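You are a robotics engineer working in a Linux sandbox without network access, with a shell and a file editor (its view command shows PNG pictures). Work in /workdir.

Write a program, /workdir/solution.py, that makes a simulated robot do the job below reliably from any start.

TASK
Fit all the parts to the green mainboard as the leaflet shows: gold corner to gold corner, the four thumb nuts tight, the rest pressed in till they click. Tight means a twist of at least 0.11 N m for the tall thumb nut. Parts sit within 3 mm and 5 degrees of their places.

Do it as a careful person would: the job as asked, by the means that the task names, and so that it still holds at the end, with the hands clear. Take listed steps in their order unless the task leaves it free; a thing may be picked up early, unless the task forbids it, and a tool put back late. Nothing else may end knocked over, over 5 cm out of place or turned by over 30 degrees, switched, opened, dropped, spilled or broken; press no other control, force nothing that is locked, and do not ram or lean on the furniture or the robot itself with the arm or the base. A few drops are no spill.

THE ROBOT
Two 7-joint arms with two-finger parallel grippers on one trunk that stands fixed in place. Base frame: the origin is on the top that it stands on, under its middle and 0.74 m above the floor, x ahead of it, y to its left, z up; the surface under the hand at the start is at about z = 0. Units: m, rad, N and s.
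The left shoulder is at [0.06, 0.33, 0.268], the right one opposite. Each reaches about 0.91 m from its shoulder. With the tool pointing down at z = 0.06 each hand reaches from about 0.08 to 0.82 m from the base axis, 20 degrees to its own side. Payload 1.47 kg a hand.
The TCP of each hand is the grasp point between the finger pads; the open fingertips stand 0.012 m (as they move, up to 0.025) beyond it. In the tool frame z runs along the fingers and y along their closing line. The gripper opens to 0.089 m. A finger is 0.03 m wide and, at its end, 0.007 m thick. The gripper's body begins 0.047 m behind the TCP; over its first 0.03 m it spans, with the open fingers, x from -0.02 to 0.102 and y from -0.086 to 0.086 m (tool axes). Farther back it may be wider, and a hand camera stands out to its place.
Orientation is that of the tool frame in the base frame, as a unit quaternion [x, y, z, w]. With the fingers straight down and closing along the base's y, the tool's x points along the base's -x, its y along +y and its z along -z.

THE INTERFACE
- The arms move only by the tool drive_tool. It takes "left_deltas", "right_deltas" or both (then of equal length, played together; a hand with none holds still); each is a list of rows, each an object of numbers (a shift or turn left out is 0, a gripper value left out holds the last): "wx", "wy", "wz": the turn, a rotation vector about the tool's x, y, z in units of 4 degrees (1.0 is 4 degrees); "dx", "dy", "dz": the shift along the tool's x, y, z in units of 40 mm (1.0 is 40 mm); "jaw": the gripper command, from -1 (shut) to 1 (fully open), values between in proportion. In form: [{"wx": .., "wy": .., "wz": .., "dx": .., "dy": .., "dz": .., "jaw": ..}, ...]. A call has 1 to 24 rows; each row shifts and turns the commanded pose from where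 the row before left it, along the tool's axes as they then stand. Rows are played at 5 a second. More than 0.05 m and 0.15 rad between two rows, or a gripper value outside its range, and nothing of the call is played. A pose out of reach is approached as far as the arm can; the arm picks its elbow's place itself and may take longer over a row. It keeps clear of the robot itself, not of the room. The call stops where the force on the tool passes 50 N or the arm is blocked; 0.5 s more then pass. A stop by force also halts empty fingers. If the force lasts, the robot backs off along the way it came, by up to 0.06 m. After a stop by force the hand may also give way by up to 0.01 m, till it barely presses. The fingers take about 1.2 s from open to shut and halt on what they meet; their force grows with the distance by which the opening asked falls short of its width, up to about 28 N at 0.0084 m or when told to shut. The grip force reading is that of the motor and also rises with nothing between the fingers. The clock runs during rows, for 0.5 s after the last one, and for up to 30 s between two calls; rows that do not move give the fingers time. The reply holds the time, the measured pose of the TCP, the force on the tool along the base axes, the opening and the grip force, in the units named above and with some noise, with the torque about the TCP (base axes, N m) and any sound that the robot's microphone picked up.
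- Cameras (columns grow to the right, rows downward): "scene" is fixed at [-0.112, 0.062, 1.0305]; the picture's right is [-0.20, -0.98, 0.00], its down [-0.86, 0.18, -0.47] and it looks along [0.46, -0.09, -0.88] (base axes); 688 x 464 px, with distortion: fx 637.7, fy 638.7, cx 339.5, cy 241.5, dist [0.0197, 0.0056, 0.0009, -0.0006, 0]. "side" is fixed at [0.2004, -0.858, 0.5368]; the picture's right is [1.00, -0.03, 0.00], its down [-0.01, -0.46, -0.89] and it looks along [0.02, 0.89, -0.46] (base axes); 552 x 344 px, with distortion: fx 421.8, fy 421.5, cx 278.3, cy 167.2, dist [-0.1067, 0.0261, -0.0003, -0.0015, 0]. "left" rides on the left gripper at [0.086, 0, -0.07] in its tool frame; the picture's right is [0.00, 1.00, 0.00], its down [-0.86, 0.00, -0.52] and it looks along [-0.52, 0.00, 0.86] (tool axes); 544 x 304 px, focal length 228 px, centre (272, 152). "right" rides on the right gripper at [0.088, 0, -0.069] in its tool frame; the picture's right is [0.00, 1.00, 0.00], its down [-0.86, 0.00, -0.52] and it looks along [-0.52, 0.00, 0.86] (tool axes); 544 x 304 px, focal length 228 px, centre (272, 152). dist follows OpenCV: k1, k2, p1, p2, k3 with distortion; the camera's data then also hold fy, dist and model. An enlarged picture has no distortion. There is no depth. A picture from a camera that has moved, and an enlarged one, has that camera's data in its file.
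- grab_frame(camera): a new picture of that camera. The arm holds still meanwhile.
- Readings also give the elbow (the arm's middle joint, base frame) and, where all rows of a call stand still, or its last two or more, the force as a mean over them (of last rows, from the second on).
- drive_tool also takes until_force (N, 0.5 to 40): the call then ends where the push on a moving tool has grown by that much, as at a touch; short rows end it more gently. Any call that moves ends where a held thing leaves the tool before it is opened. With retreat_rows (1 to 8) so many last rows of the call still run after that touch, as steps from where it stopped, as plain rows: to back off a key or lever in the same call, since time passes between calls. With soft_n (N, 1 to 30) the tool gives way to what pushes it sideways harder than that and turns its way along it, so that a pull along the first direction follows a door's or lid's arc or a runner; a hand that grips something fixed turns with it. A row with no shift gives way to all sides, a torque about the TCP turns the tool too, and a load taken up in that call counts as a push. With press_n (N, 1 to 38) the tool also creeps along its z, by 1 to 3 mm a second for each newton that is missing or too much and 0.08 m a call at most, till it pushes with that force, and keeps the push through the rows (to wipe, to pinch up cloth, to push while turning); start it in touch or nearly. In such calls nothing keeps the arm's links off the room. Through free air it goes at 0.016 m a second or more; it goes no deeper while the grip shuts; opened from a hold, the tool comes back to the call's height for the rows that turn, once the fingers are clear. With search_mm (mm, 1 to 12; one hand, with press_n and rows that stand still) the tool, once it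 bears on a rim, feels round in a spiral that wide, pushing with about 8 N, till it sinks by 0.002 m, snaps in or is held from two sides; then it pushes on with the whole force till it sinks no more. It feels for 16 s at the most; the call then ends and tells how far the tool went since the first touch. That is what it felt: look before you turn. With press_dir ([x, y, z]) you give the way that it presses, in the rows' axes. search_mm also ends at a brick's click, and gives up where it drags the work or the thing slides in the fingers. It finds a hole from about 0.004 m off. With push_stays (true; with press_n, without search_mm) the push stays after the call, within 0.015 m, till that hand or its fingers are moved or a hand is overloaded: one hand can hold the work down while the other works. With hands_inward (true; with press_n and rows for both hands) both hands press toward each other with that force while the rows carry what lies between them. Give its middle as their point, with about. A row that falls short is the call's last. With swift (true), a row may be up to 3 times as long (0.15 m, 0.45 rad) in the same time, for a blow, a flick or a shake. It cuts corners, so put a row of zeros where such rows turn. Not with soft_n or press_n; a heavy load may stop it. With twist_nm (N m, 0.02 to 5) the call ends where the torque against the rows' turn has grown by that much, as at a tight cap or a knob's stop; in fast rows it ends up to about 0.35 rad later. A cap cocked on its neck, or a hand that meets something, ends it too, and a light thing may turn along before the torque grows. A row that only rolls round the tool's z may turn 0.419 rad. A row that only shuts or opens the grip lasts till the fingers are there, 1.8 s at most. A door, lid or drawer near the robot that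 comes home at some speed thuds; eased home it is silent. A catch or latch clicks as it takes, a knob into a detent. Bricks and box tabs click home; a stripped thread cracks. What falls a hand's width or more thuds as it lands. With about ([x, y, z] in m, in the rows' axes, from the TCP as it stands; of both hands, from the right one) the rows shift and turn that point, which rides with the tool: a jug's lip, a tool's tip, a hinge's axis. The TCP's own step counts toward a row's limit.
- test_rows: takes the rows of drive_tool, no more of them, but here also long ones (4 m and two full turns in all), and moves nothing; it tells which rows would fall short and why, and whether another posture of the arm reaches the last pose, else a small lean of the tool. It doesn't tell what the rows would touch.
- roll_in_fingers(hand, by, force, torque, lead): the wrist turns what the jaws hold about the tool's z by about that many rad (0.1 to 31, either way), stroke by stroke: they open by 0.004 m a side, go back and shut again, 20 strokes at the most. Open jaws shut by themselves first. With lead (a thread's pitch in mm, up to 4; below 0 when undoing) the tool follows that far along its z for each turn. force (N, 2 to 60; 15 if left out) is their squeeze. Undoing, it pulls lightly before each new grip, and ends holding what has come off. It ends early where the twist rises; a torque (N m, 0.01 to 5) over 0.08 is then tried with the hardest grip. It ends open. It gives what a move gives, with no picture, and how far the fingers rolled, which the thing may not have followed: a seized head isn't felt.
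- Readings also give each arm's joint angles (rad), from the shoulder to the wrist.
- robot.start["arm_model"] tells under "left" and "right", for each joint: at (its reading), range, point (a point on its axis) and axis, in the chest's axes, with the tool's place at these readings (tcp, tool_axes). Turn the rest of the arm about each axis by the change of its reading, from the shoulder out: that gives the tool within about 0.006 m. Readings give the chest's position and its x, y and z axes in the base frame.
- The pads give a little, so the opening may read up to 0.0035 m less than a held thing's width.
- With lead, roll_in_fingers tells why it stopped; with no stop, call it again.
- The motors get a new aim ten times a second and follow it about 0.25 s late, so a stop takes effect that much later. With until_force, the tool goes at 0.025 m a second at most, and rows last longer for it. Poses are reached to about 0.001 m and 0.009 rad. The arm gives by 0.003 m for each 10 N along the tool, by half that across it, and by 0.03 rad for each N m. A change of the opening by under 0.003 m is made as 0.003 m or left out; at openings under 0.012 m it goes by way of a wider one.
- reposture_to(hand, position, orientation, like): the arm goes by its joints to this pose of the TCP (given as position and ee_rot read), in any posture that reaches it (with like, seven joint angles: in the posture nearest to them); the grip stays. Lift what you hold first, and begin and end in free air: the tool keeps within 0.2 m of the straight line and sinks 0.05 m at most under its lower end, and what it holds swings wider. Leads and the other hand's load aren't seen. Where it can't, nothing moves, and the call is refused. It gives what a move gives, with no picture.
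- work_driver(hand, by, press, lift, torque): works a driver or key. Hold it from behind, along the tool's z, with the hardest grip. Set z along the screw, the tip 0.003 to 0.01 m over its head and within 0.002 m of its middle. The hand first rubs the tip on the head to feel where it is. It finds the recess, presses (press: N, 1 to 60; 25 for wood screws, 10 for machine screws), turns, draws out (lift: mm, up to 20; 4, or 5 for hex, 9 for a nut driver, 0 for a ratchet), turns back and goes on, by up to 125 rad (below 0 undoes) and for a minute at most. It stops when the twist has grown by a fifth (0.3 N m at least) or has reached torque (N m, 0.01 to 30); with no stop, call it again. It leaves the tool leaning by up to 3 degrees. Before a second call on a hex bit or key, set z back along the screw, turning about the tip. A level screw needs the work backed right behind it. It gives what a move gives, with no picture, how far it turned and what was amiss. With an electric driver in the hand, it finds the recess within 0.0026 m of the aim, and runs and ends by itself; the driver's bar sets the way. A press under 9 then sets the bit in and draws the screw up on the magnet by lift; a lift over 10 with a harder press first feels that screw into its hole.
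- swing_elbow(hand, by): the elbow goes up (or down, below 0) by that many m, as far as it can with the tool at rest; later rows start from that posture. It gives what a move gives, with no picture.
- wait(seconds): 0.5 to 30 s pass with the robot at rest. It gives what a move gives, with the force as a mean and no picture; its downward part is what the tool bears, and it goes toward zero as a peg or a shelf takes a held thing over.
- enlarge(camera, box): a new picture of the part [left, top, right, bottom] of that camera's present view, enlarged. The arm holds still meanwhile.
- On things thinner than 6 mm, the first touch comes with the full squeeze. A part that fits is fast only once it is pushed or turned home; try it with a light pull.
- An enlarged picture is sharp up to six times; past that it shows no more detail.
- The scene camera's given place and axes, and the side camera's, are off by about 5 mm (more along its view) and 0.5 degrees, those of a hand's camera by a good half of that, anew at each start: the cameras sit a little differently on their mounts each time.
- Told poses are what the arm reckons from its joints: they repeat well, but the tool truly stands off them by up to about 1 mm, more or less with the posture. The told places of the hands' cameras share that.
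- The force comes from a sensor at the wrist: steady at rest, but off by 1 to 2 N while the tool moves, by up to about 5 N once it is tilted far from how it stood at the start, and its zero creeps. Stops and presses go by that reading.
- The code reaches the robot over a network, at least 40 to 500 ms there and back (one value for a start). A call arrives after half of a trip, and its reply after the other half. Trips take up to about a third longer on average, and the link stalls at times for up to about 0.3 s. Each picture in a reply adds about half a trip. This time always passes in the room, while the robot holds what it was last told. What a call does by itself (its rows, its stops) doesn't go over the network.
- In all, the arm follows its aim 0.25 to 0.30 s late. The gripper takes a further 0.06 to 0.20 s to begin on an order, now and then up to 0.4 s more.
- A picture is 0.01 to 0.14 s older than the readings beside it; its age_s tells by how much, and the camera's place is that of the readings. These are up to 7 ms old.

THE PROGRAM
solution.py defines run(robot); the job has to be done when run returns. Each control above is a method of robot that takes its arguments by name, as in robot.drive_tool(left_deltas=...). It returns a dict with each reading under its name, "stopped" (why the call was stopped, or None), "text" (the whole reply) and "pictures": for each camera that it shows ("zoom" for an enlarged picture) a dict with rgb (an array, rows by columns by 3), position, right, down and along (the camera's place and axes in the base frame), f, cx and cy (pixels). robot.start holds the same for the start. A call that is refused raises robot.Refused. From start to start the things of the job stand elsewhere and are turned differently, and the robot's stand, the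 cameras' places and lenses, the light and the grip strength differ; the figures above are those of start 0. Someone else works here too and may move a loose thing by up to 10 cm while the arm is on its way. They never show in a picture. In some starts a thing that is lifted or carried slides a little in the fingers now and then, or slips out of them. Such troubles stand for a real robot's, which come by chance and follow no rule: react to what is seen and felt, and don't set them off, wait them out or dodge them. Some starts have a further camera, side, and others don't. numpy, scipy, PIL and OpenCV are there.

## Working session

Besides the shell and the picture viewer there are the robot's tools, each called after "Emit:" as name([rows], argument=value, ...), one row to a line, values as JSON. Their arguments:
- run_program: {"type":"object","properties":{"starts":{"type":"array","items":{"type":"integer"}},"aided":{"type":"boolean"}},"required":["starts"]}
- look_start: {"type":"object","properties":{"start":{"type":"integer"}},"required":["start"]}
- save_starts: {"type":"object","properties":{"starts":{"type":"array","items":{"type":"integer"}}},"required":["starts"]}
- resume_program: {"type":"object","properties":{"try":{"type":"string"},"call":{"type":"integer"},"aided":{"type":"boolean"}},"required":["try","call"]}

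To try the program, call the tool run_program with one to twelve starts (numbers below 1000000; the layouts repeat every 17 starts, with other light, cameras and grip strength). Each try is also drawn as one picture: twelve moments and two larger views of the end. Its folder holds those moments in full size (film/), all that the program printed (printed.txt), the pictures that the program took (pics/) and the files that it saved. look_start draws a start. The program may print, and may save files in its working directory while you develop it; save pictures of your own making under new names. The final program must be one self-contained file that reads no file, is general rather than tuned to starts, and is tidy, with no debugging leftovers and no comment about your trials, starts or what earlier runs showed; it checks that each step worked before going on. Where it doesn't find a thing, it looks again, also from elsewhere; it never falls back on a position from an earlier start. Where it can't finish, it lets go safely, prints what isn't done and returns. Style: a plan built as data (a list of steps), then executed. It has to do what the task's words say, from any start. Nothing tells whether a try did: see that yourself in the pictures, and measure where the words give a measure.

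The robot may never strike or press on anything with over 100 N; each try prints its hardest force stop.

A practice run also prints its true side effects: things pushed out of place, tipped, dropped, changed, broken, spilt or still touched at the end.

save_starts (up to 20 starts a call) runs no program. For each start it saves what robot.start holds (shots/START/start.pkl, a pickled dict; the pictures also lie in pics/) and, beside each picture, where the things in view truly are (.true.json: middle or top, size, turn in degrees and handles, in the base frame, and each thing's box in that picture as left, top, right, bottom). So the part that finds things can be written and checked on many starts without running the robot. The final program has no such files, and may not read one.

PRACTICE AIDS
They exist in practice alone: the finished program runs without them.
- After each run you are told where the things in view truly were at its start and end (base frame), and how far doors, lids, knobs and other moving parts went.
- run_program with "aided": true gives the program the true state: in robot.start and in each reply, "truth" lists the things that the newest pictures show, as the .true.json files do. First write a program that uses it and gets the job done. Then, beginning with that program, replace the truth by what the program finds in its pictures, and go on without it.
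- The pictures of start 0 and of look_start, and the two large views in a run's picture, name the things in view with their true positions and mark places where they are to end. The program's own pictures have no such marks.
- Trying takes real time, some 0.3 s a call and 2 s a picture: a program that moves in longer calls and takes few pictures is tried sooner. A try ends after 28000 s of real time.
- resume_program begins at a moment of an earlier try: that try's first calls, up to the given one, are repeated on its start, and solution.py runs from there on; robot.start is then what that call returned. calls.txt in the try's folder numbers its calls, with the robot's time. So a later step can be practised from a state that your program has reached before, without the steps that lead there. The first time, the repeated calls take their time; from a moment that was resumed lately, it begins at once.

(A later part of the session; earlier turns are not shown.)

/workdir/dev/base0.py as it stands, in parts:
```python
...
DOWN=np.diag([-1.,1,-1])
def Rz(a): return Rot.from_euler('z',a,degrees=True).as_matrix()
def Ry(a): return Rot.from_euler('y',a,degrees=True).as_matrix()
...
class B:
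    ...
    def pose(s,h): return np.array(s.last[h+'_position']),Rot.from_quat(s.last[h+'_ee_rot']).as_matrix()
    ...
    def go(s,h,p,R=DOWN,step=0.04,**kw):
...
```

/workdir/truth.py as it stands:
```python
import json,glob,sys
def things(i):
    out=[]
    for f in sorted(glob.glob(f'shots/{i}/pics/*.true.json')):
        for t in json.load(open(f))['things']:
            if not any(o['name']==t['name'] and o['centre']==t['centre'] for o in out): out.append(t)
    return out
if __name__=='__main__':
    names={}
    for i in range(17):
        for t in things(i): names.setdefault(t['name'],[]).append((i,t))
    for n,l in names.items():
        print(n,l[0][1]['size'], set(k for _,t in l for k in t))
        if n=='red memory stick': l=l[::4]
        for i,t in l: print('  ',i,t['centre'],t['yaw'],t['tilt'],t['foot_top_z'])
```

View /workdir/v/a.png

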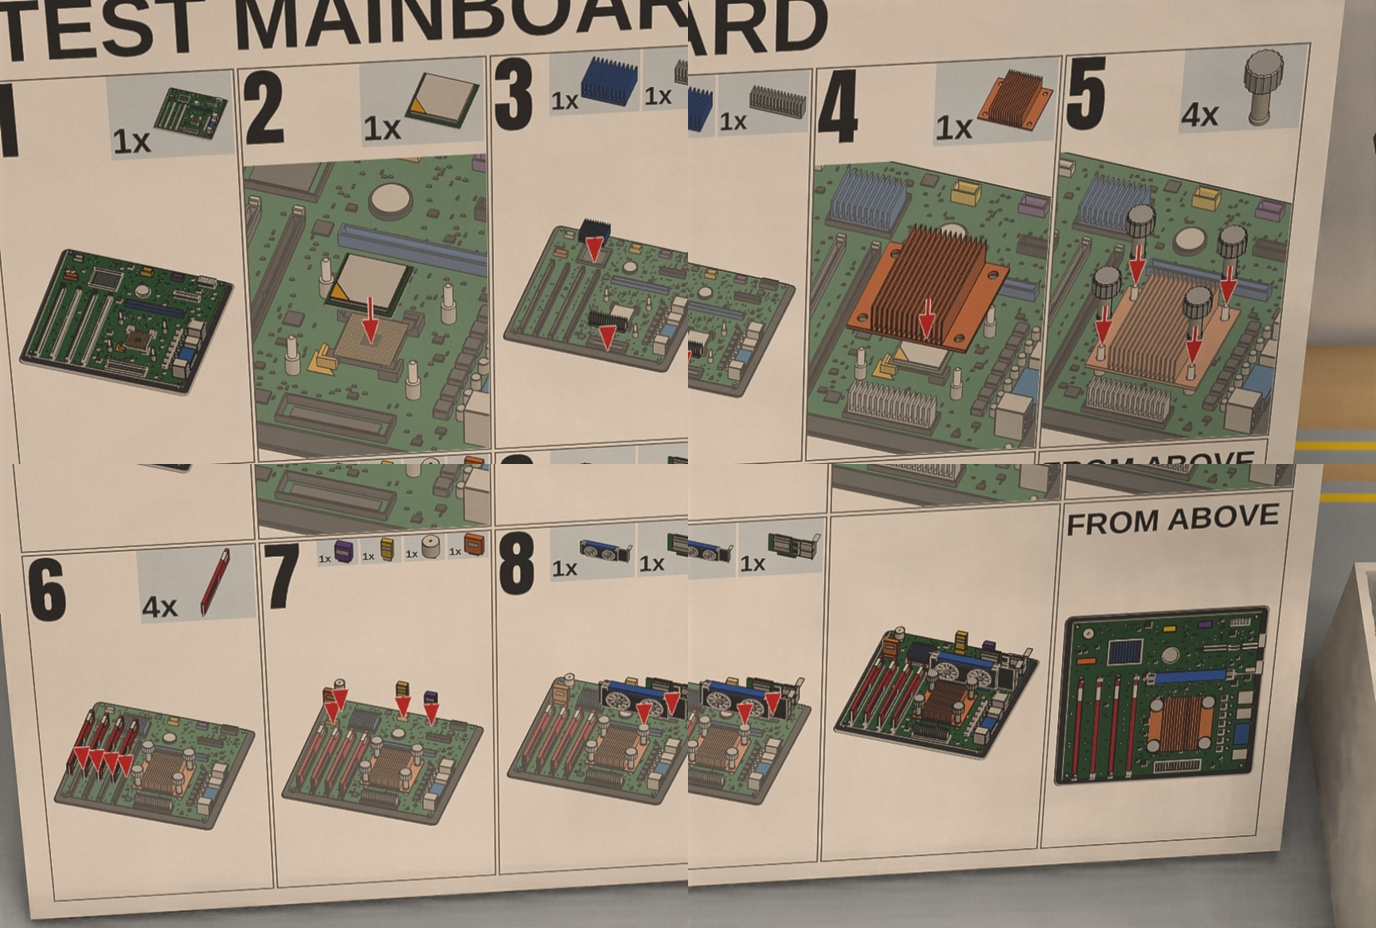

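View /workdir/runs/003_start14/pics/008_zoom.png

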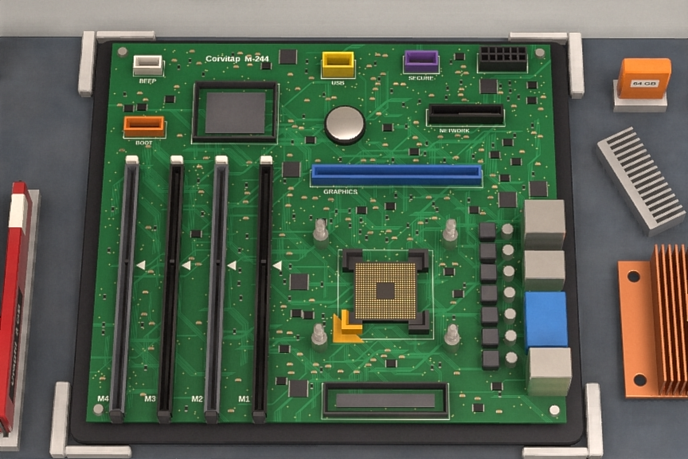

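View /workdir/runs/003_start14/pics/013_zoom.png

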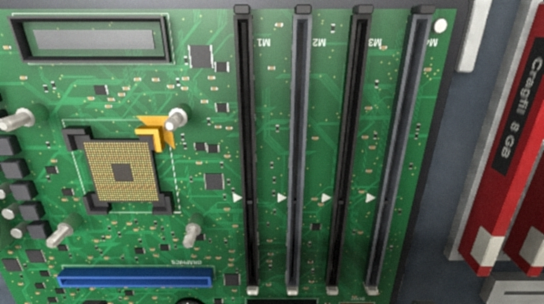

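```bash
cd /workdir; cat >> dev/base0.py <<'E'
def proj(c,P):
    d=np.asarray(P,float)-c['position']; z=d@c['along']
    return np.stack([c['cx']+c['f']*(d@c['right'])/z,c['cy']+c['f']*(d@c['down'])/z],-1)
CAMP=np.array([0.087,0,-0.07]); CAMR=np.array([[0,1,0],[-0.8566,0,-0.516],[-0.516,0,0.8566]])
def camof(p,R): return dict(position=p+R@CAMP,right=R@CAMR[0],down=R@CAMR[1],along=R@CAMR[2],f=228.1,cx=272,cy=152)
def zoom(b,h,P,size,tag=''):
    c=camof(*b.pose(h)); u=proj(c,P); z=(np.array(P)-c['position'])@c['along']
    w=max(90,size/z*228); w=min(w,544); hh=w*304/544
    l=np.clip(u[0]-w/2,0,544-w); t=np.clip(u[1]-hh/2,0,304-hh)
    r=b.r.enlarge(camera=h,box=[float(l),float(t),float(l+w),float(t+hh)])
    save(r,tag); return r
def save(r,tag):
    for k,p in r['pictures'].items():
        pickle.dump(dict(p,truth=r.get('truth')),open(f'{tag}.pkl','wb'))
def view(b,h,P,yaw,off,height,size,tag,tilt=0):
    R=Rz(yaw)@Ry(tilt)@DOWN
    c=np.array(P,float)+Rz(yaw)@np.array([-off,0,height])
    b.go(h,c-R@CAMP,R); b.last=b.r.wait(seconds=0.5)
    return zoom(b,h,P,size,tag)
E
cat dev/base0.py > solution.py; cat >> solution.py <<'E'
def run(robot):
    b=B(robot)
    b.go('left',[0.36,0.42,0.3])
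    # right side parts
    b.go('right',[0.38,-0.2,0.2])
    view(b,'right',[0.405,-0.17,0.02],0,0.06,0.16,0.2,'mods_a')
    for n,P in dict(boot=[0.405,-0.114,0.03],usb=[0.405,-0.2,0.03],beep=[0.44,-0.165,0.02],sec=[0.352,-0.162,0.015],hold1=[0.405,-0.158,0.015],hold2=[0.405,-0.24,0.015]).items(): zoom(b,'right',P,0.07,n+'_a')
    view(b,'right',[0.405,-0.17,0.02],90,0.07,0.16,0.3,'mods_b')
    for n,P in dict(boot=[0.405,-0.114,0.03],usb=[0.405,-0.2,0.03],beep=[0.44,-0.165,0.02],sec=[0.352,-0.162,0.015],narrow=[0.351,-0.111,0.016]).items(): zoom(b,'right',P,0.09,n+'_b')
    view(b,'right',[0.365,-0.235,0.02],90,0.05,0.16,0.1,'blue_b')
    view(b,'right',[0.265,-0.138,0.02],90,0.05,0.18,0.2,'cu_b')
    view(b,'right',[0.175,-0.14,0.01],90,0.05,0.18,0.16,'nut_b')
    zoom(b,'right',[0.166,-0.087,0.01],0.08,'nut1_b')
    view(b,'right',[0.265,-0.25,0.01],90,0.05,0.16,0.16,'pins_b')
    b.go('right',[0.38,-0.3,0.25])
    b.go('left',[0.36,0.3,0.2])
    view(b,'left',[0.451,0.377,0.02],0,0.05,0.2,0.25,'gfx_a')
    view(b,'left',[0.421,0.286,0.04],0,0.1,0.16,0.15,'net_a')
    view(b,'left',[0.421,0.286,0.04],-90,0.1,0.16,0.18,'net_b')
    view(b,'left',[0.272,0.25,0.03],-90,0.1,0.16,0.2,'ram_b')
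    view(b,'left',[0.24,0.349,0.024],-90,0.05,0.16,0.1,'cpu_b')
    view(b,'left',[0.451,0.377,0.02],-90,0.12,0.16,0.25,'gfx_b')
E
cat > mont.py <<'E'
import sys,cv2,numpy as np,pickle,os
def load(f):
    if f.endswith('.pkl'): im=pickle.load(open(f,'rb'))['rgb'][:,:,::-1].copy()
    else: im=cv2.imread(f)
    return im
def mont(fs,cols=2,out='/workdir/v/a.png',scale=1,label=True):
    ims=[]
    for f in fs:
        im=load(f) if isinstance(f,str) else f
        if scale!=1: im=cv2.resize(im,None,fx=scale,fy=scale,interpolation=cv2.INTER_AREA if scale<1 else cv2.INTER_CUBIC)
        im=np.ascontiguousarray(im)
        if isinstance(f,str) and label: cv2.putText(im,os.path.basename(f)[:-4],(3,13),0,0.45,(0,255,255),1)
        ims.append(im)
    H=max(i.shape[0] for i in ims);W=max(i.shape[1] for i in ims)
    rows=(len(ims)+cols-1)//cols
    o=np.zeros((H*rows,W*cols,3),np.uint8)
    for k,i in enumerate(ims): o[k//cols*H:k//cols*H+i.shape[0],k%cols*W:k%cols*W+i.shape[1]]=i
    cv2.imwrite(out,o)
if __name__=='__main__':
    mont(sys.argv[3:],int(sys.argv[1]),scale=float(sys.argv[2]))
E
```

```text
(no output)
```

Emit:
run_program(starts=[14], aided=true)

```text
start 14: the program ran to its end; ended at 73 s after 52 calls; force stops 0; side effects: none; picture: runs/004_start14/film.png
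truly, at the start (base frame, m): copper heat sink middle [0.265, -0.138, 0.027], turned -90.0 degrees; new processor middle [0.24, 0.349, 0.024], turned -90.0 degrees; tall thumb nut middle [0.166, -0.087, 0.009], turned -168.0 degrees; tall thumb nut middle [0.188, -0.18, 0.014], turned -144.0 degrees; tall thumb nut middle [0.175, -0.14, 0.01], turned -157.0 degrees; tall thumb nut middle [0.161, -0.271, 0.009], turned 123.0 degrees; red memory stick middle [0.272, 0.222, 0.028], turned -90.0 degrees; red memory stick middle [0.272, 0.25, 0.028], turned -90.0 degrees; red memory stick middle [0.272, 0.278, 0.028], turned -90.0 degrees; red memory stick middle [0.272, 0.306, 0.028], turned -90.0 degrees; graphics card middle [0.451, 0.377, 0.02], turned -51.0 degrees; network card middle [0.421, 0.286, 0.042], turned -90.0 degrees; narrow heat sink middle [0.351, -0.111, 0.016], turned 27.0 degrees; blue heat sink middle [0.365, -0.235, 0.02], turned 105.0 degrees; boot module middle [0.405, -0.114, 0.031], turned -90.0 degrees; security module middle [0.352, -0.162, 0.015], turned -107.0 degrees
truly, at the end (base frame, m): copper heat sink middle [0.265, -0.138, 0.027], turned -90.0 degrees; new processor middle [0.24, 0.349, 0.024], turned -90.0 degrees; tall thumb nut middle [0.166, -0.087, 0.009], turned -168.0 degrees; tall thumb nut middle [0.188, -0.18, 0.014], turned -144.0 degrees; tall thumb nut middle [0.175, -0.14, 0.01], turned -157.0 degrees; tall thumb nut middle [0.161, -0.271, 0.009], turned 123.0 degrees; red memory stick middle [0.272, 0.222, 0.028], turned -90.0 degrees; red memory stick middle [0.272, 0.25, 0.028], turned -90.0 degrees; red memory stick middle [0.272, 0.278, 0.028], turned -90.0 degrees; red memory stick middle [0.272, 0.306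, 0.028], turned -90.0 degrees; graphics card middle [0.451, 0.377, 0.02], turned -51.0 degrees; network card middle [0.421, 0.286, 0.042], turned -90.0 degrees; narrow heat sink middle [0.351, -0.111, 0.016], turned 27.0 degrees; blue heat sink middle [0.365, -0.235, 0.02], turned 105.0 degrees; boot module middle [0.405, -0.114, 0.031], turned -90.0 degrees; security module middle [0.352, -0.162, 0.015], turned -107.0 degrees
go left [0.36 0.42 0.3 ] err [ 1.  -0.9 -0.8] [0.   0.   0.11] t 3.5 []
go right [ 0.38 -0.2   0.2 ] err [-0.8  0.  -0.4] [ 0.   -0.11 -0.23] t 5.8 []
go right [ 0.432 -0.17   0.11 ] err [0.2 0.  0.4] [0.   0.11 0.34] t 7.6 []
go right [ 0.405 -0.153  0.11 ] err [ 4.5 -2.8  0.2] [  0.32  -0.   -13.4 ] t 17.7 []
STOP stopped in row 2 (right hand): the arm was blocked (forearm on something outside); the commanded pose is now the measured one
go right [ 0.365 -0.198  0.11 ] err [41.5 39.5  4.2] [ -0.    -0.81 -12.34] t 25.1 []
go right [ 0.265 -0.101  0.13 ] err [-0.8  0.2  0. ] [-0.08 -0.08 -0.16] t 29.3 []
go right [ 0.175 -0.103  0.12 ] err [-0.1 -0.6 -0.6] [-0.   -0.49  0.08] t 33.2 []
STOP stopped in row 4 (right hand): the arm was blocked (forearm on something outside); the commanded pose is now the measured one
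go right [ 0.265 -0.213  0.1  ] err [-15.7  14.9  15.3] [ 0.16 -0.    0.  ] t 39.1 []
go right [ 0.38 -0.3   0.25] err [ 0.3 -0.4 -0.3] [ 0.23  0.   -0.11] t 44.8 []
go left [0.36 0.3  0.2 ] err [ 0.5  0.9 -0.3] [0.   0.   0.11] t 47.5 []
go left [0.488 0.377 0.15 ] err [-0.4 -0.3  0.2] [0. 0. 0.] t 50.2 []
go left [0.408 0.286 0.13 ] err [-0.7  0.1  0.2] [ 0.11 -0.11 -0.34] t 54.3 []
go left [0.421 0.299 0.13 ] err [-5.3 -5.8  0.8] [-0.08  0.08 29.59] t 59.7 []
go left [0.272 0.263 0.12 ] err [136.9  28.4  10.6] [ 0.49  0.   28.98] t 63.2 []
go left [0.24  0.312 0.114] err [162.3 -21.6  16.8] [ 0.57 -0.08 28.25] t 66.7 []
go left [0.451 0.41  0.11 ] err [ -48.6 -119.6   20.8] [ 0.49  0.   28.25] t 70.3 []
```

View /workdir/runs/004_start14/film.png

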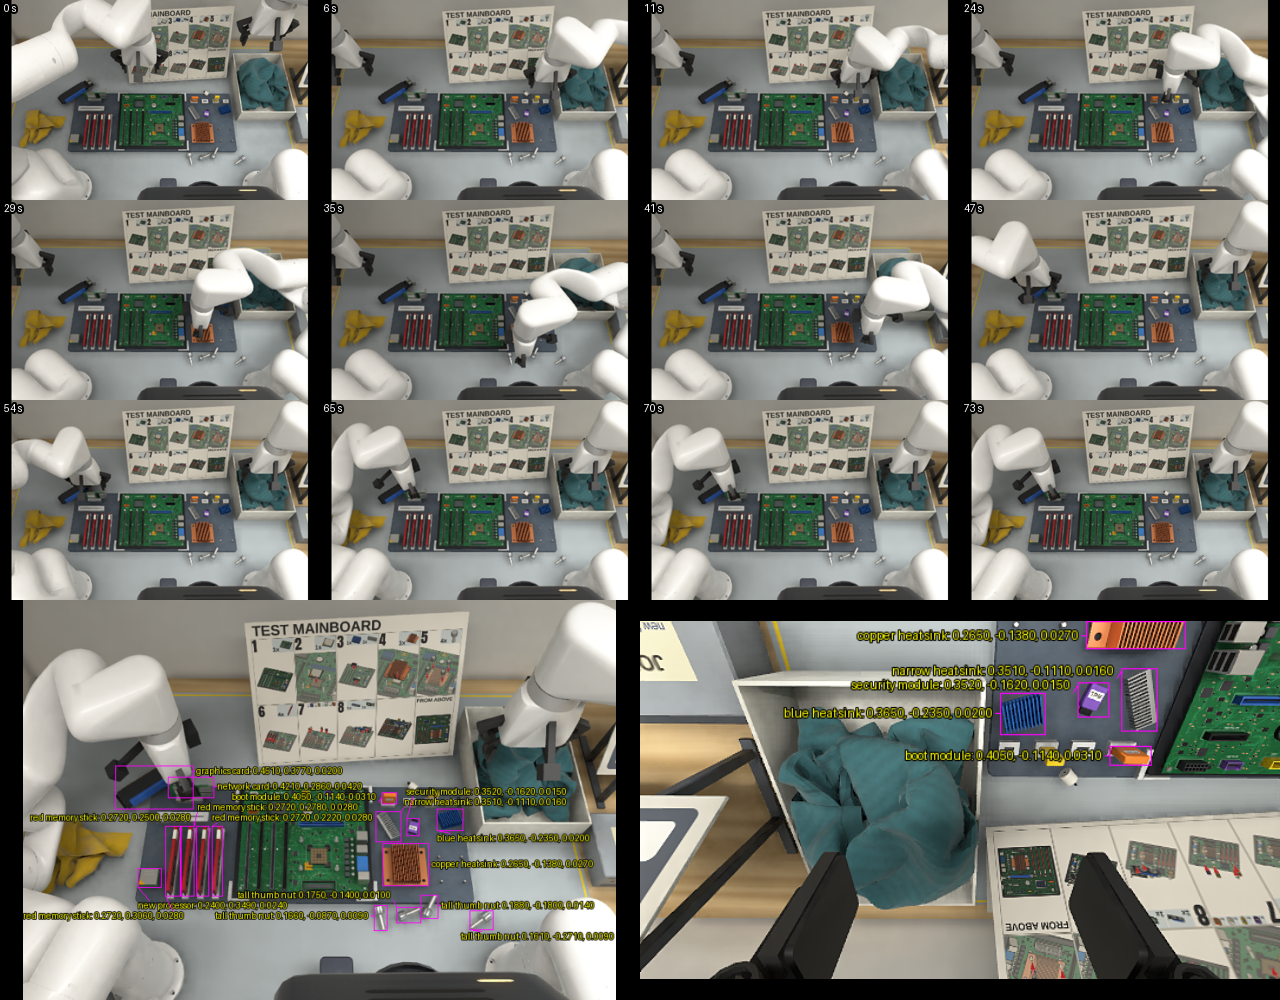

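```bash
cd /workdir/runs/004_start14; ls; python3 ../../mont.py 3 0.9 mods_a.pkl boot_a.pkl usb_a.pkl beep_a.pkl sec_a.pkl hold2_a.pkl boot_b.pkl usb_b.pkl beep_b.pkl sec_b.pkl narrow_b.pkl blue_b.pkl
```

```text
beep_a.pkl
beep_b.pkl
blue_b.pkl
boot_a.pkl
boot_b.pkl
calls.txt
cpu_b.pkl
cu_b.pkl
film
film.png
gfx_a.pkl
gfx_b.pkl
hold1_a.pkl
hold2_a.pkl
mods_a.pkl
mods_b.pkl
narrow_b.pkl
net_a.pkl
net_b.pkl
nut1_b.pkl
nut_b.pkl
pics
pins_b.pkl
printed.txt
ram_b.pkl
sec_a.pkl
sec_b.pkl
solution.py
usb_a.pkl
usb_b.pkl
```

View /workdir/v/a.png

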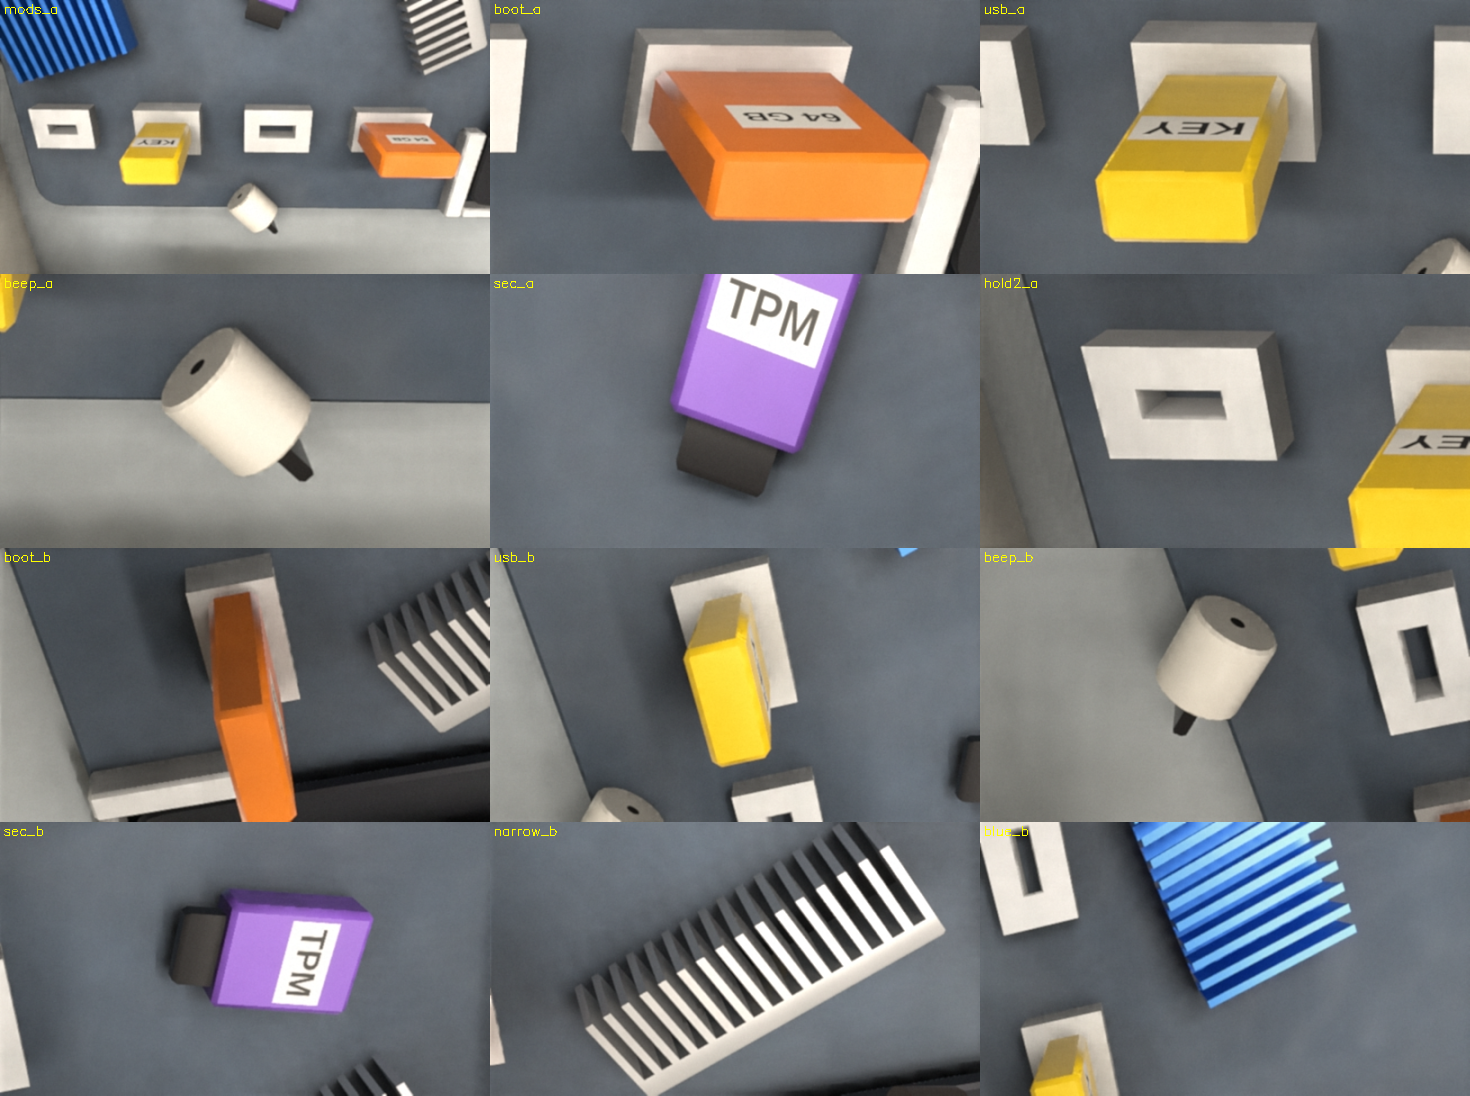

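```bash
cd /workdir/runs/004_start14; python3 ../../mont.py 3 0.9 cu_b.pkl nut_b.pkl nut1_b.pkl pins_b.pkl gfx_a.pkl net_a.pkl net_b.pkl gfx_b.pkl ram_b.pkl; python3 ../../mont.py 3 0.8 ../../shots/{2,4,7,10,11,14}/pics/000_side.png; cp ../../v/a.png ../../v/b.png;  python3 ../../mont.py 3 0.9 cu_b.pkl nut_b.pkl nut1_b.pkl pins_b.pkl gfx_a.pkl net_a.pkl net_b.pkl gfx_b.pkl ram_b.pkl
```

```text
(no output)
```

View /workdir/v/a.png

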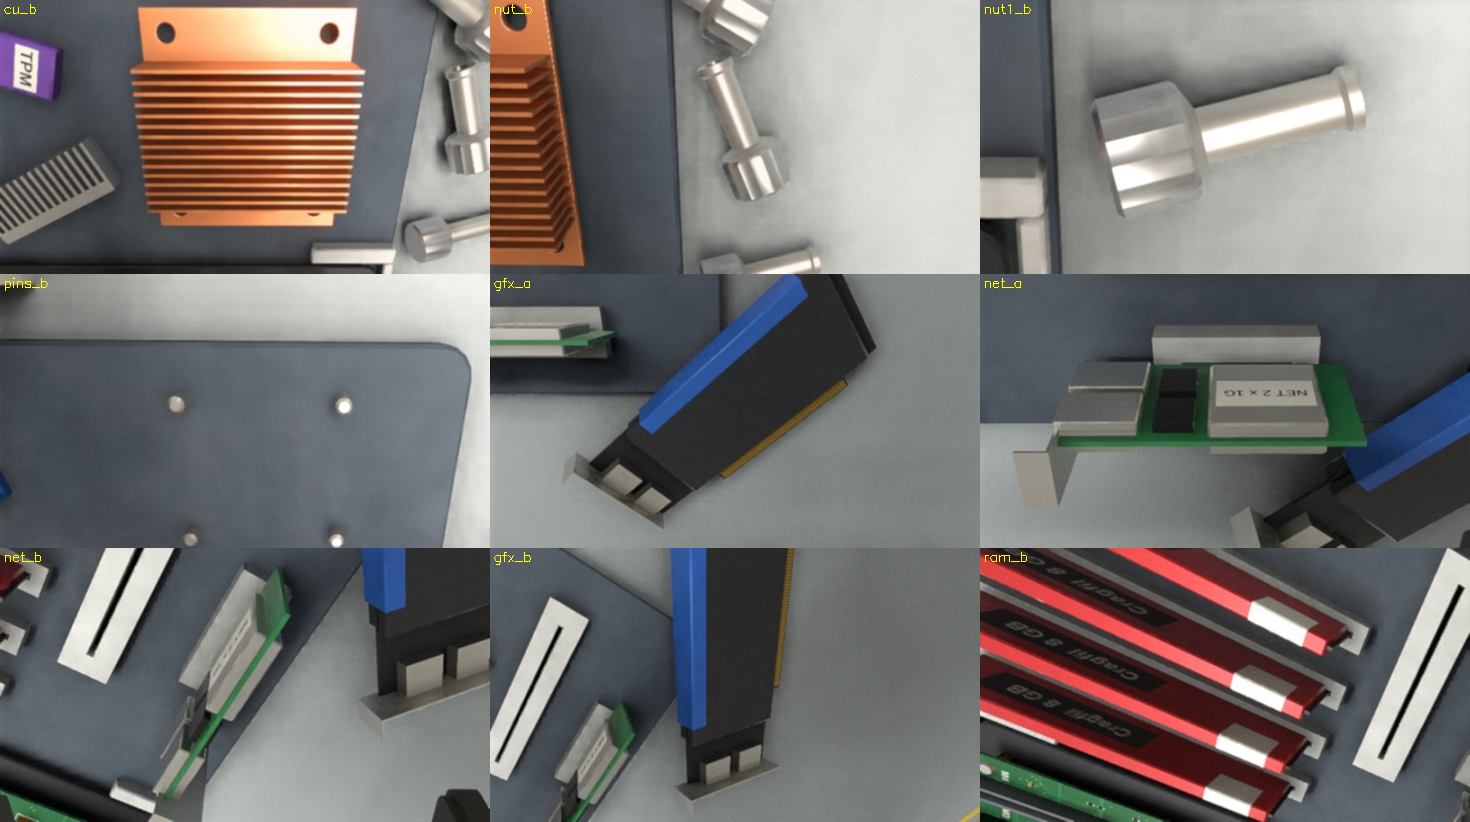

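View /workdir/v/b.png

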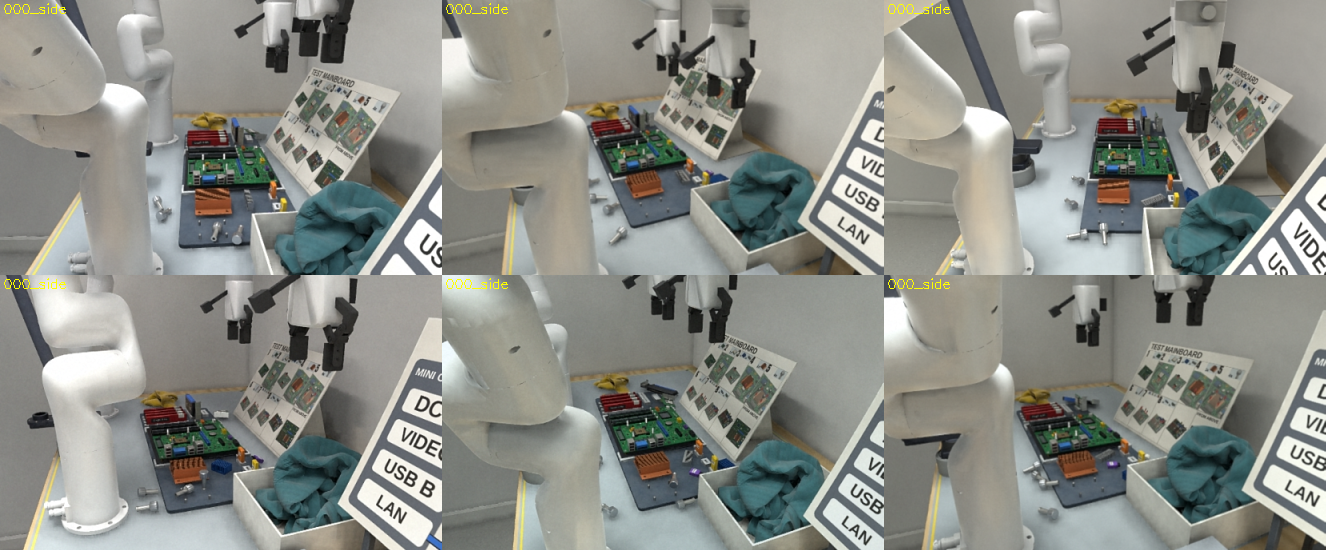

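```bash
cd /workdir; cat > geo.py <<'E'
import numpy as np, cv2, pickle
from truth import things
def project(c,P):
    P=np.asarray(P,float); d=P-c['position']; z=d@c['along']
    x=(d@c['right'])/z; y=(d@c['down'])/z
    if 'dist' in c:
        k1,k2,p1,p2,k3=c['dist']; r2=x*x+y*y; g=1+k1*r2+k2*r2*r2+k3*r2**3
        x,y=x*g+2*p1*x*y+p2*(r2+2*x*x),y*g+p1*(r2+2*y*y)+2*p2*x*y
    return np.stack([c['cx']+c['f']*x,c['cy']+c.get('fy',c['f'])*y],-1)
def start(i): return pickle.load(open(f'/workdir/shots/{i}/start.pkl','rb'))
def off(i):
    t=[t for t in things(i) if t['name']=='red memory stick']; c=min((x['centre'] for x in t),key=lambda c:c[1])
    return np.array([round((c[0]-0.272)*20)/20,round((c[1]-0.222)*20)/20,0])
def ortho(c,x0,x1,y0,y1,z,res):
    xs=np.arange(x1,x0,-res); ys=np.arange(y1,y0,-res)
    X,Y=np.meshgrid(xs,ys,indexing='ij')
    u=project(c,np.stack([X,Y,X*0+z],-1)).astype(np.float32)
    return cv2.remap(c['rgb'][:,:,::-1].copy(),u[...,0],u[...,1],cv2.INTER_LINEAR)
E
python3 -c "
from geo import *
from mont import mont
ims=[]
for i in [0,1,2,6,8,10,11,12,14]:
    o=off(i); print(i,o)
    im=ortho(start(i)['pictures']['scene'],-0.15+o[0],0.85+o[0],-0.8+o[1],0.7+o[1],0,0.003)
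    for x in np.arange(-0.1,0.85,0.1): cv2.line(im,(0,int((0.85-x)/0.003)),(500,int((0.85-x)/0.003)),(0,255,255) if abs(x)<.01 else (120,120,0),1)
    for y in np.arange(-0.7,0.7,0.1): cv2.line(im,(int((0.7-y)/0.003),0),(int((0.7-y)/0.003),400),(0,255,255) if abs(y)<.01 else (120,120,0),1)
    ims.append(im)
mont(ims,3)
"
```

```text
0 [ 0.   -0.05  0.  ]
1 [0.   0.05 0.  ]
2 [-0.05  0.    0.  ]
6 [-0.05  0.    0.  ]
8 [ 0.   -0.05  0.  ]
10 [ 0.  -0.1  0. ]
11 [0.   0.05 0.  ]
12 [-0.05  0.    0.  ]
14 [0. 0. 0.]
```

View /workdir/v/a.png

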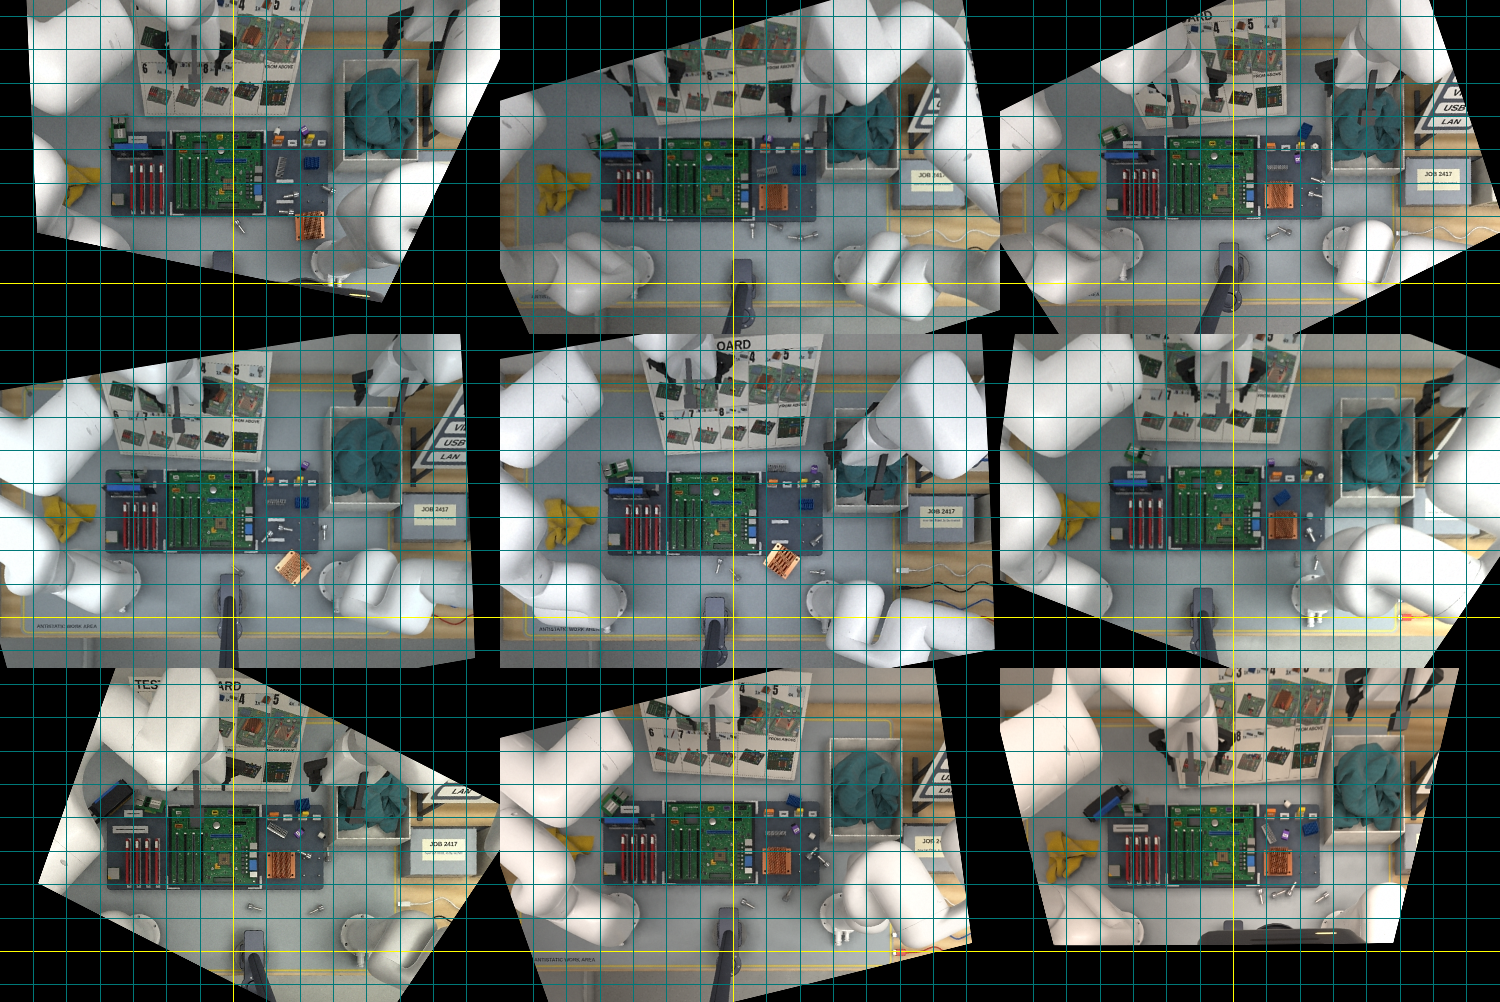

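```bash
cd /workdir; cat > t_fk.py <<'E'
from geo import *
from scipy.spatial.transform import Rotation as Rot
DH=[(0,0,0.268),(0,-np.pi/2,0),(0,np.pi/2,0.293),(0.0525,np.pi/2,0),(0.0775,np.pi/2,0.3425),(0,np.pi/2,0),(0.076,-np.pi/2,0.097+0.1528)]
def fk(q,base):
    T=np.eye(4);T[:3,3]=base;out=[]
    for (a,al,d),t in zip(DH,q):
        ca,sa,c,s=np.cos(al),np.sin(al),np.cos(t),np.sin(t)
        T=T@np.array([[c,-s,0,a],[s*ca,c*ca,-sa,-sa*d],[s*sa,c*sa,ca,ca*d],[0,0,0,1]]);out.append(T)
    return out
np.set_printoptions(precision=4,suppress=True,linewidth=200)
for i in range(17):
    s=start(i)
    for h,sg,b in (('left',np.array([-1,1,-1,1,-1,1,-1]),[0.06,0.33,0]),('right',np.ones(7),[0.06,-0.33,0])):
        q=np.array(s['arm_model'][h]['at']); T=fk(q*sg,b)
        R=Rot.from_quat(s[h+'_ee_rot']).as_matrix()
        print(i,h,q.round(2),(T[-1][:3,3]-s[h+'_position'])*1000,Rot.from_matrix(T[-1][:3,:3].T@R).as_rotvec(degrees=True).round(1),s[h+'_position'],np.round(s['arm_model'][h]['point'][0],3))
print(start(3)['arm_model']['left']['range'])
for i in range(17):
    p=start(i)['pictures']; R=Rot.from_quat(start(i)['right_ee_rot']).as_matrix();Rl=Rot.from_quat(start(i)['left_ee_rot']).as_matrix()
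    print(i,[ (k,p[k]['f']) for k in p],p['scene']['position'],R.T@(p['right']['position']-start(i)['right_position']),R.T@p['right']['along'],Rl.T@(p['left']['position']-start(i)['left_position']), 'dist' in p['left'])
E
python3 t_fk.py
```

```text
0 left [ 0.44 -0.    0.13  1.97  0.    1.18 -2.57] [ 79.3196 -51.7332 391.8362] [-24.8  38.3   0. ] [0.4574, 0.0725, 0.254] [0.06 0.33 0.  ]
0 right [-1.05 -0.37  0.79  2.09  0.27  1.32  2.78] [ 45.0968 117.8209 476.5285] [-17.   55.3  15.3] [0.4632, -0.384, 0.296] [ 0.06 -0.33  0.  ]
1 left [ 0.68 -0.3  -0.26  2.14 -0.08  1.29 -2.69] [ 14.9142  37.918  541.7581] [-27.4  59.2   4.8] [0.4257, 0.182, 0.2943] [0.06 0.33 0.  ]
1 right [ 1.06 -0.52 -0.42  2.21 -0.2   1.42 -2.42] [   2.0844 -146.6713  552.2783] [ 45.9  55.3 -14.8] [0.3569, -0.1609, 0.3221] [ 0.06 -0.33  0.  ]
2 left [ 0.61 -0.18  0.08  2.04  0.02  1.28 -2.46] [ 32.1783 -34.6733 453.5817] [-34.1  41.4  -0.9] [0.3877, 0.0559, 0.2941] [0.06 0.33 0.  ]
2 right [ 1.27 -0.82 -0.68  2.15 -0.48  1.68 -2.43] [  29.6649 -247.9608  382.4352] [ 40.7  42.6 -30.6] [0.3696, -0.2789, 0.3547] [ 0.06 -0.33  0.  ]
3 left [ 0.81 -0.22 -0.13  1.91 -0.03  1.44 -2.45] [ 36.8119 -19.4484 316.1359] [-25.1  30.4   1.1] [0.385, 0.0728, 0.3518] [0.06 0.33 0.  ]
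3 right [ 1.39 -0.56 -0.84  2.18 -0.42  1.38 -2.42] [  76.5446 -213.8872  502.9263] [ 38.1  51.6 -27.7] [0.4164, -0.2025, 0.2915] [ 0.06 -0.33  0.  ]
4 left [ 0.68 -0.23 -0.24  2.21 -0.06  1.16 -2.67] [ 18.9631  29.3345 618.8066] [-31.1  65.5   4.1] [0.4321, 0.1656, 0.2532] [0.06 0.33 0.  ]
4 right [ 1.43 -0.46 -0.9   2.22 -0.37  1.24 -2.43] [  86.6027 -197.2893  571.7582] [ 38.4  58.  -25.8] [0.4264, -0.1799, 0.2567] [ 0.06 -0.33  0.  ]
5 left [ 0.5  -0.03  0.06  1.94  0.    1.23 -2.58] [ 71.5502 -46.1208 359.7381] [-22.6  35.9  -0.1] [0.4558, 0.0802, 0.2745] [0.06 0.33 0.  ]
5 right [ 1.25 -0.85 -0.68  2.19 -0.49  1.67 -2.43] [  21.869  -273.9029  397.8677] [ 42.8  45.1 -33.2] [0.3656, -0.2835, 0.3463] [ 0.06 -0.33  0.  ]
6 left [ 0.47 -0.09  0.04  2.04  0.    1.19 -2.63] [ 62.8518 -38.0358 464.7757] [-26.7  46.9  -0.3] [0.45, 0.108, 0.2619] [0.06 0.33 0.  ]
6 right [ 1.22 -0.57 -1.02  2.14 -0.49  1.35 -2.75] [  31.6313 -240.2531  464.0582] [ 16.   55.9 -30. ] [0.4621, -0.3424, 0.2751] [ 0.06 -0.33  0.  ]
7 left [ 0.91 -0.16 -0.39  2.03 -0.07  1.26 -2.6 ] [ 61.7262  -3.1627 446.122 ] [-26.2  45.8   3.2] [0.4437, 0.1283, 0.2872] [0.06 0.33 0.  ]
7 right [ 1.3  -0.72 -0.8   2.3  -0.5   1.42 -2.41] [  35.0339 -334.3271  532.5131] [ 44.3  58.9 -39.6] [0.393, -0.2442, 0.2793] [ 0.06 -0.33  0.  ]
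8 left [ 0.06  0.41  0.6   1.44 -0.23  1.36 -2.46] [ -75.5116   25.88   -101.9393] [  8.6 -11.7  -3.4] [0.5588, 0.0363, 0.2746] [0.06 0.33 0.  ]
8 right [ 1.26 -0.93 -0.67  2.22 -0.53  1.72 -2.41] [  15.2268 -306.6236  378.8592] [ 46.7  43.7 -36.9] [0.3534, -0.2987, 0.3452] [ 0.06 -0.33  0.  ]
9 left [ 0.57 -0.18  0.12  1.96  0.02  1.36 -2.46] [ 33.8667 -37.6714 370.4935] [-28.3  34.8  -0.9] [0.3877, 0.056, 0.3215] [0.06 0.33 0.  ]
9 right [-1.01 -0.24  0.75  2.06  0.17  1.26  2.81] [ 62.9577  60.8895 464.3351] [-15.1  52.9   8.9] [0.4808, -0.4099, 0.2843] [ 0.06 -0.33  0.  ]
10 left [ 0.45  0.21  0.31  1.58 -0.07  1.36 -2.37] [ 2.2497 -1.8483  2.2507] [-0.5  0.5  0. ] [0.4624, -0.0261, 0.3024] [0.06 0.33 0.  ]
10 right [-1.16 -0.39  0.62  2.09  0.23  1.38  2.52] [ 52.3825  92.8782 468.7816] [-31.6  48.7  13.1] [0.417, -0.4867, 0.3169] [ 0.06 -0.33  0.  ]
11 left [ 1.06 -0.42 -0.39  2.03 -0.15  1.5  -2.42] [ 31.0946  57.2465 408.4905] [-34.1  39.9   8.1] [0.3675, 0.1352, 0.3604] [0.06 0.33 0.  ]
11 right [ 1.01 -0.43 -0.35  2.05 -0.15  1.5  -2.44] [ 23.5767 -61.1362 420.4429] [34.5 41.8 -7.9] [0.3651, -0.1414, 0.3606] [ 0.06 -0.33  0.  ]
12 left [ 0.46  0.11  0.21  1.63 -0.02  1.41 -2.46] [ 19.1213 -13.6947  47.7678] [-4.2  5.1  0.2] [0.4629, 0.0171, 0.3278] [0.06 0.33 0.  ]
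12 right [-1.62 -0.31  0.54  2.17  0.16  1.24  1.98] [ 78.8498  43.6511 570.6964] [-60.8  30.6  10.5] [0.2703, -0.6708, 0.2744] [ 0.06 -0.33  0.  ]
13 left [ 1.06 -0.4  -0.39  2.08 -0.15  1.44 -2.42] [ 31.3179  64.0689 455.0257] [-37.4  43.7   8.7] [0.3694, 0.1285, 0.3409] [0.06 0.33 0.  ]
13 right [ 0.97 -0.43 -0.34  2.21 -0.14  1.35 -2.45] [   0.5908 -102.6862  574.9688] [ 44.3  56.8 -10.1] [0.3661, -0.1388, 0.3065] [ 0.06 -0.33  0.  ]
14 left [ 0.84 -0.26 -0.18  2.14 -0.05  1.26 -2.46] [ 21.3408  14.8141 543.4114] [-40.4  50.8   2.9] [0.3813, 0.0894, 0.288] [0.06 0.33 0.  ]
14 right [ 1.54 -0.76 -0.9   1.96 -0.58  1.69 -2.42] [  76.5337 -156.1121  252.929 ] [ 26.6  25.9 -23.8] [0.4318, -0.2727, 0.3625] [ 0.06 -0.33  0.  ]
15 left [ 1.06 -0.37 -0.39  2.13 -0.14  1.36 -2.41] [ 31.5247  65.691  514.5276] [-40.8  48.6   8.5] [0.374, 0.1158, 0.3134] [0.06 0.33 0.  ]
15 right [ 1.33 -0.7  -0.74  2.12 -0.45  1.58 -2.43] [  54.4284 -211.0888  402.6753] [ 37.1  42.7 -27.3] [0.3941, -0.2439, 0.3429] [ 0.06 -0.33  0.  ]
16 left [ 0.62  0.18  0.09  1.44 -0.02  1.52 -2.43] [ -47.5164   38.4636 -102.733 ] [  9.5 -11.   -0.2] [0.4625, -0.0096, 0.3583] [0.06 0.33 0.  ]
16 right [-0.89 -0.7   0.43  2.25  0.27  1.54  2.59] [-63.8406 211.8182 529.4441] [-39.4  64.6  20.8] [0.3498, -0.4036, 0.3397] [ 0.06 -0.33  0.  ]
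[[-3.05433, 3.05433], [-2.02458, 2.05949], [-3.05433, 3.05433], [-0.05236, 3.15905], [-3.05433, 3.05433], [-1.65806, 3.10669], [-3.05433, 3.05433]]
0 [('scene', 637.7), ('right', 228.1), ('left', 228.1), ('side', 421.8)] [-0.112   0.062   1.0305] [ 0.0879  0.0011 -0.0683] [-0.5168 -0.0015  0.8561] [ 0.0867  0.0013 -0.07  ] False
1 [('scene', 491.7), ('right', 228.1), ('left', 228.1), ('side', 403.6)] [-0.0288 -0.0524  1.0567] [ 0.0872 -0.0004 -0.0689] [-0.5177  0.0014  0.8556] [ 0.0863 -0.001  -0.07  ] False
2 [('scene', 494.8), ('right', 228.1), ('left', 228.1), ('side', 412.0)] [ 0.0434 -0.1172  1.0128] [ 0.0872  0.0001 -0.0693] [-0.517  -0.0023  0.856 ] [ 0.0874 -0.0008 -0.0703] False
3 [('scene', 546.4), ('right', 228.1), ('left', 228.1), ('side', 416.7)] [-0.1022 -0.1349  1.0393] [ 0.0871  0.0004 -0.0694] [-0.518  -0.0002  0.8553] [ 0.0874 -0.0007 -0.0698] False
4 [('scene', 637.7), ('right', 228.1), ('left', 228.1), ('side', 383.3)] [-0.1162 -0.2565  1.2991] [ 0.0872  0.0002 -0.0695] [-0.5178 -0.0012  0.8554] [ 0.0874 -0.0004 -0.0701] False
5 [('scene', 475.3), ('right', 228.1), ('left', 228.1), ('side', 398.1)] [ 0.0119 -0.1039  1.0008] [ 0.087   0.0001 -0.0697] [-0.5153  0.0003  0.857 ] [ 0.0871 -0.001  -0.0703] False
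6 [('scene', 516.2), ('right', 228.1), ('left', 228.1), ('side', 431.1)] [-0.0246  0.001   1.1004] [ 0.0854  0.0004 -0.0698] [-0.5158  0.0009  0.8567] [ 0.0859  0.0012 -0.0699] False
7 [('scene', 629.0), ('right', 228.1), ('left', 228.1), ('side', 401.9)] [0.0593 0.0535 1.0475] [ 0.0863 -0.0005 -0.0689] [-0.5166  0.0013  0.8562] [ 0.0861 -0.0013 -0.07  ] False
8 [('scene', 448.8), ('right', 228.1), ('left', 228.1), ('side', 411.0)] [ 0.0935 -0.0477  1.0402] [ 0.0862  0.0005 -0.0694] [-0.5166 -0.0006  0.8562] [ 0.0875  0.0009 -0.0696] False
9 [('scene', 556.7), ('right', 228.1), ('left', 228.1), ('side', 431.1)] [-0.062   0.0331  1.0967] [ 0.0865  0.0009 -0.0694] [-0.5174  0.0005  0.8557] [ 0.0871  0.0008 -0.07  ] False
10 [('scene', 483.5), ('right', 228.1), ('left', 228.1), ('side', 431.1)] [-0.019   0.0275  1.0006] [ 0.0862  0.0008 -0.0694] [-0.5169 -0.0004  0.8561] [ 0.0873  0.001  -0.07  ] False
11 [('scene', 637.7), ('right', 228.1), ('left', 228.1), ('side', 400.5)] [0.0567 0.104  1.0831] [ 0.0871  0.     -0.0695] [-0.5184  0.0008  0.8551] [ 0.0874 -0.0006 -0.07  ] False
12 [('scene', 606.6), ('right', 228.1), ('left', 228.1), ('side', 431.1)] [ 0.0193 -0.0463  1.1796] [ 0.0869 -0.0003 -0.0695] [-0.5186  0.0015  0.855 ] [ 0.0871 -0.0011 -0.07  ] False
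13 [('scene', 637.7), ('right', 228.1), ('left', 228.1), ('side', 385.7)] [-0.1059  0.1366  1.029 ] [ 0.0859  0.0006 -0.0699] [-0.5158  0.0008  0.8567] [ 0.0862  0.0011 -0.07  ] False
14 [('scene', 637.7), ('right', 228.1), ('left', 228.1), ('side', 389.1)] [-0.1178  0.0364  0.9981] [ 0.0873  0.0007 -0.0697] [-0.5175  0.0003  0.8556] [ 0.0879  0.0002 -0.0697] False
15 [('scene', 637.7), ('right', 228.1), ('left', 228.1), ('side', 431.1)] [-0.0612  0.1045  1.0482] [ 0.0861  0.001  -0.0691] [-0.5176 -0.001   0.8556] [ 0.0866  0.0012 -0.0698] False
16 [('scene', 554.2), ('right', 228.1), ('left', 228.1), ('side', 431.1)] [ 0.0869 -0.1081  1.039 ] [ 0.0863 -0.0003 -0.069 ] [-0.5182  0.001   0.8553] [ 0.0849  0.     -0.0698] False
```

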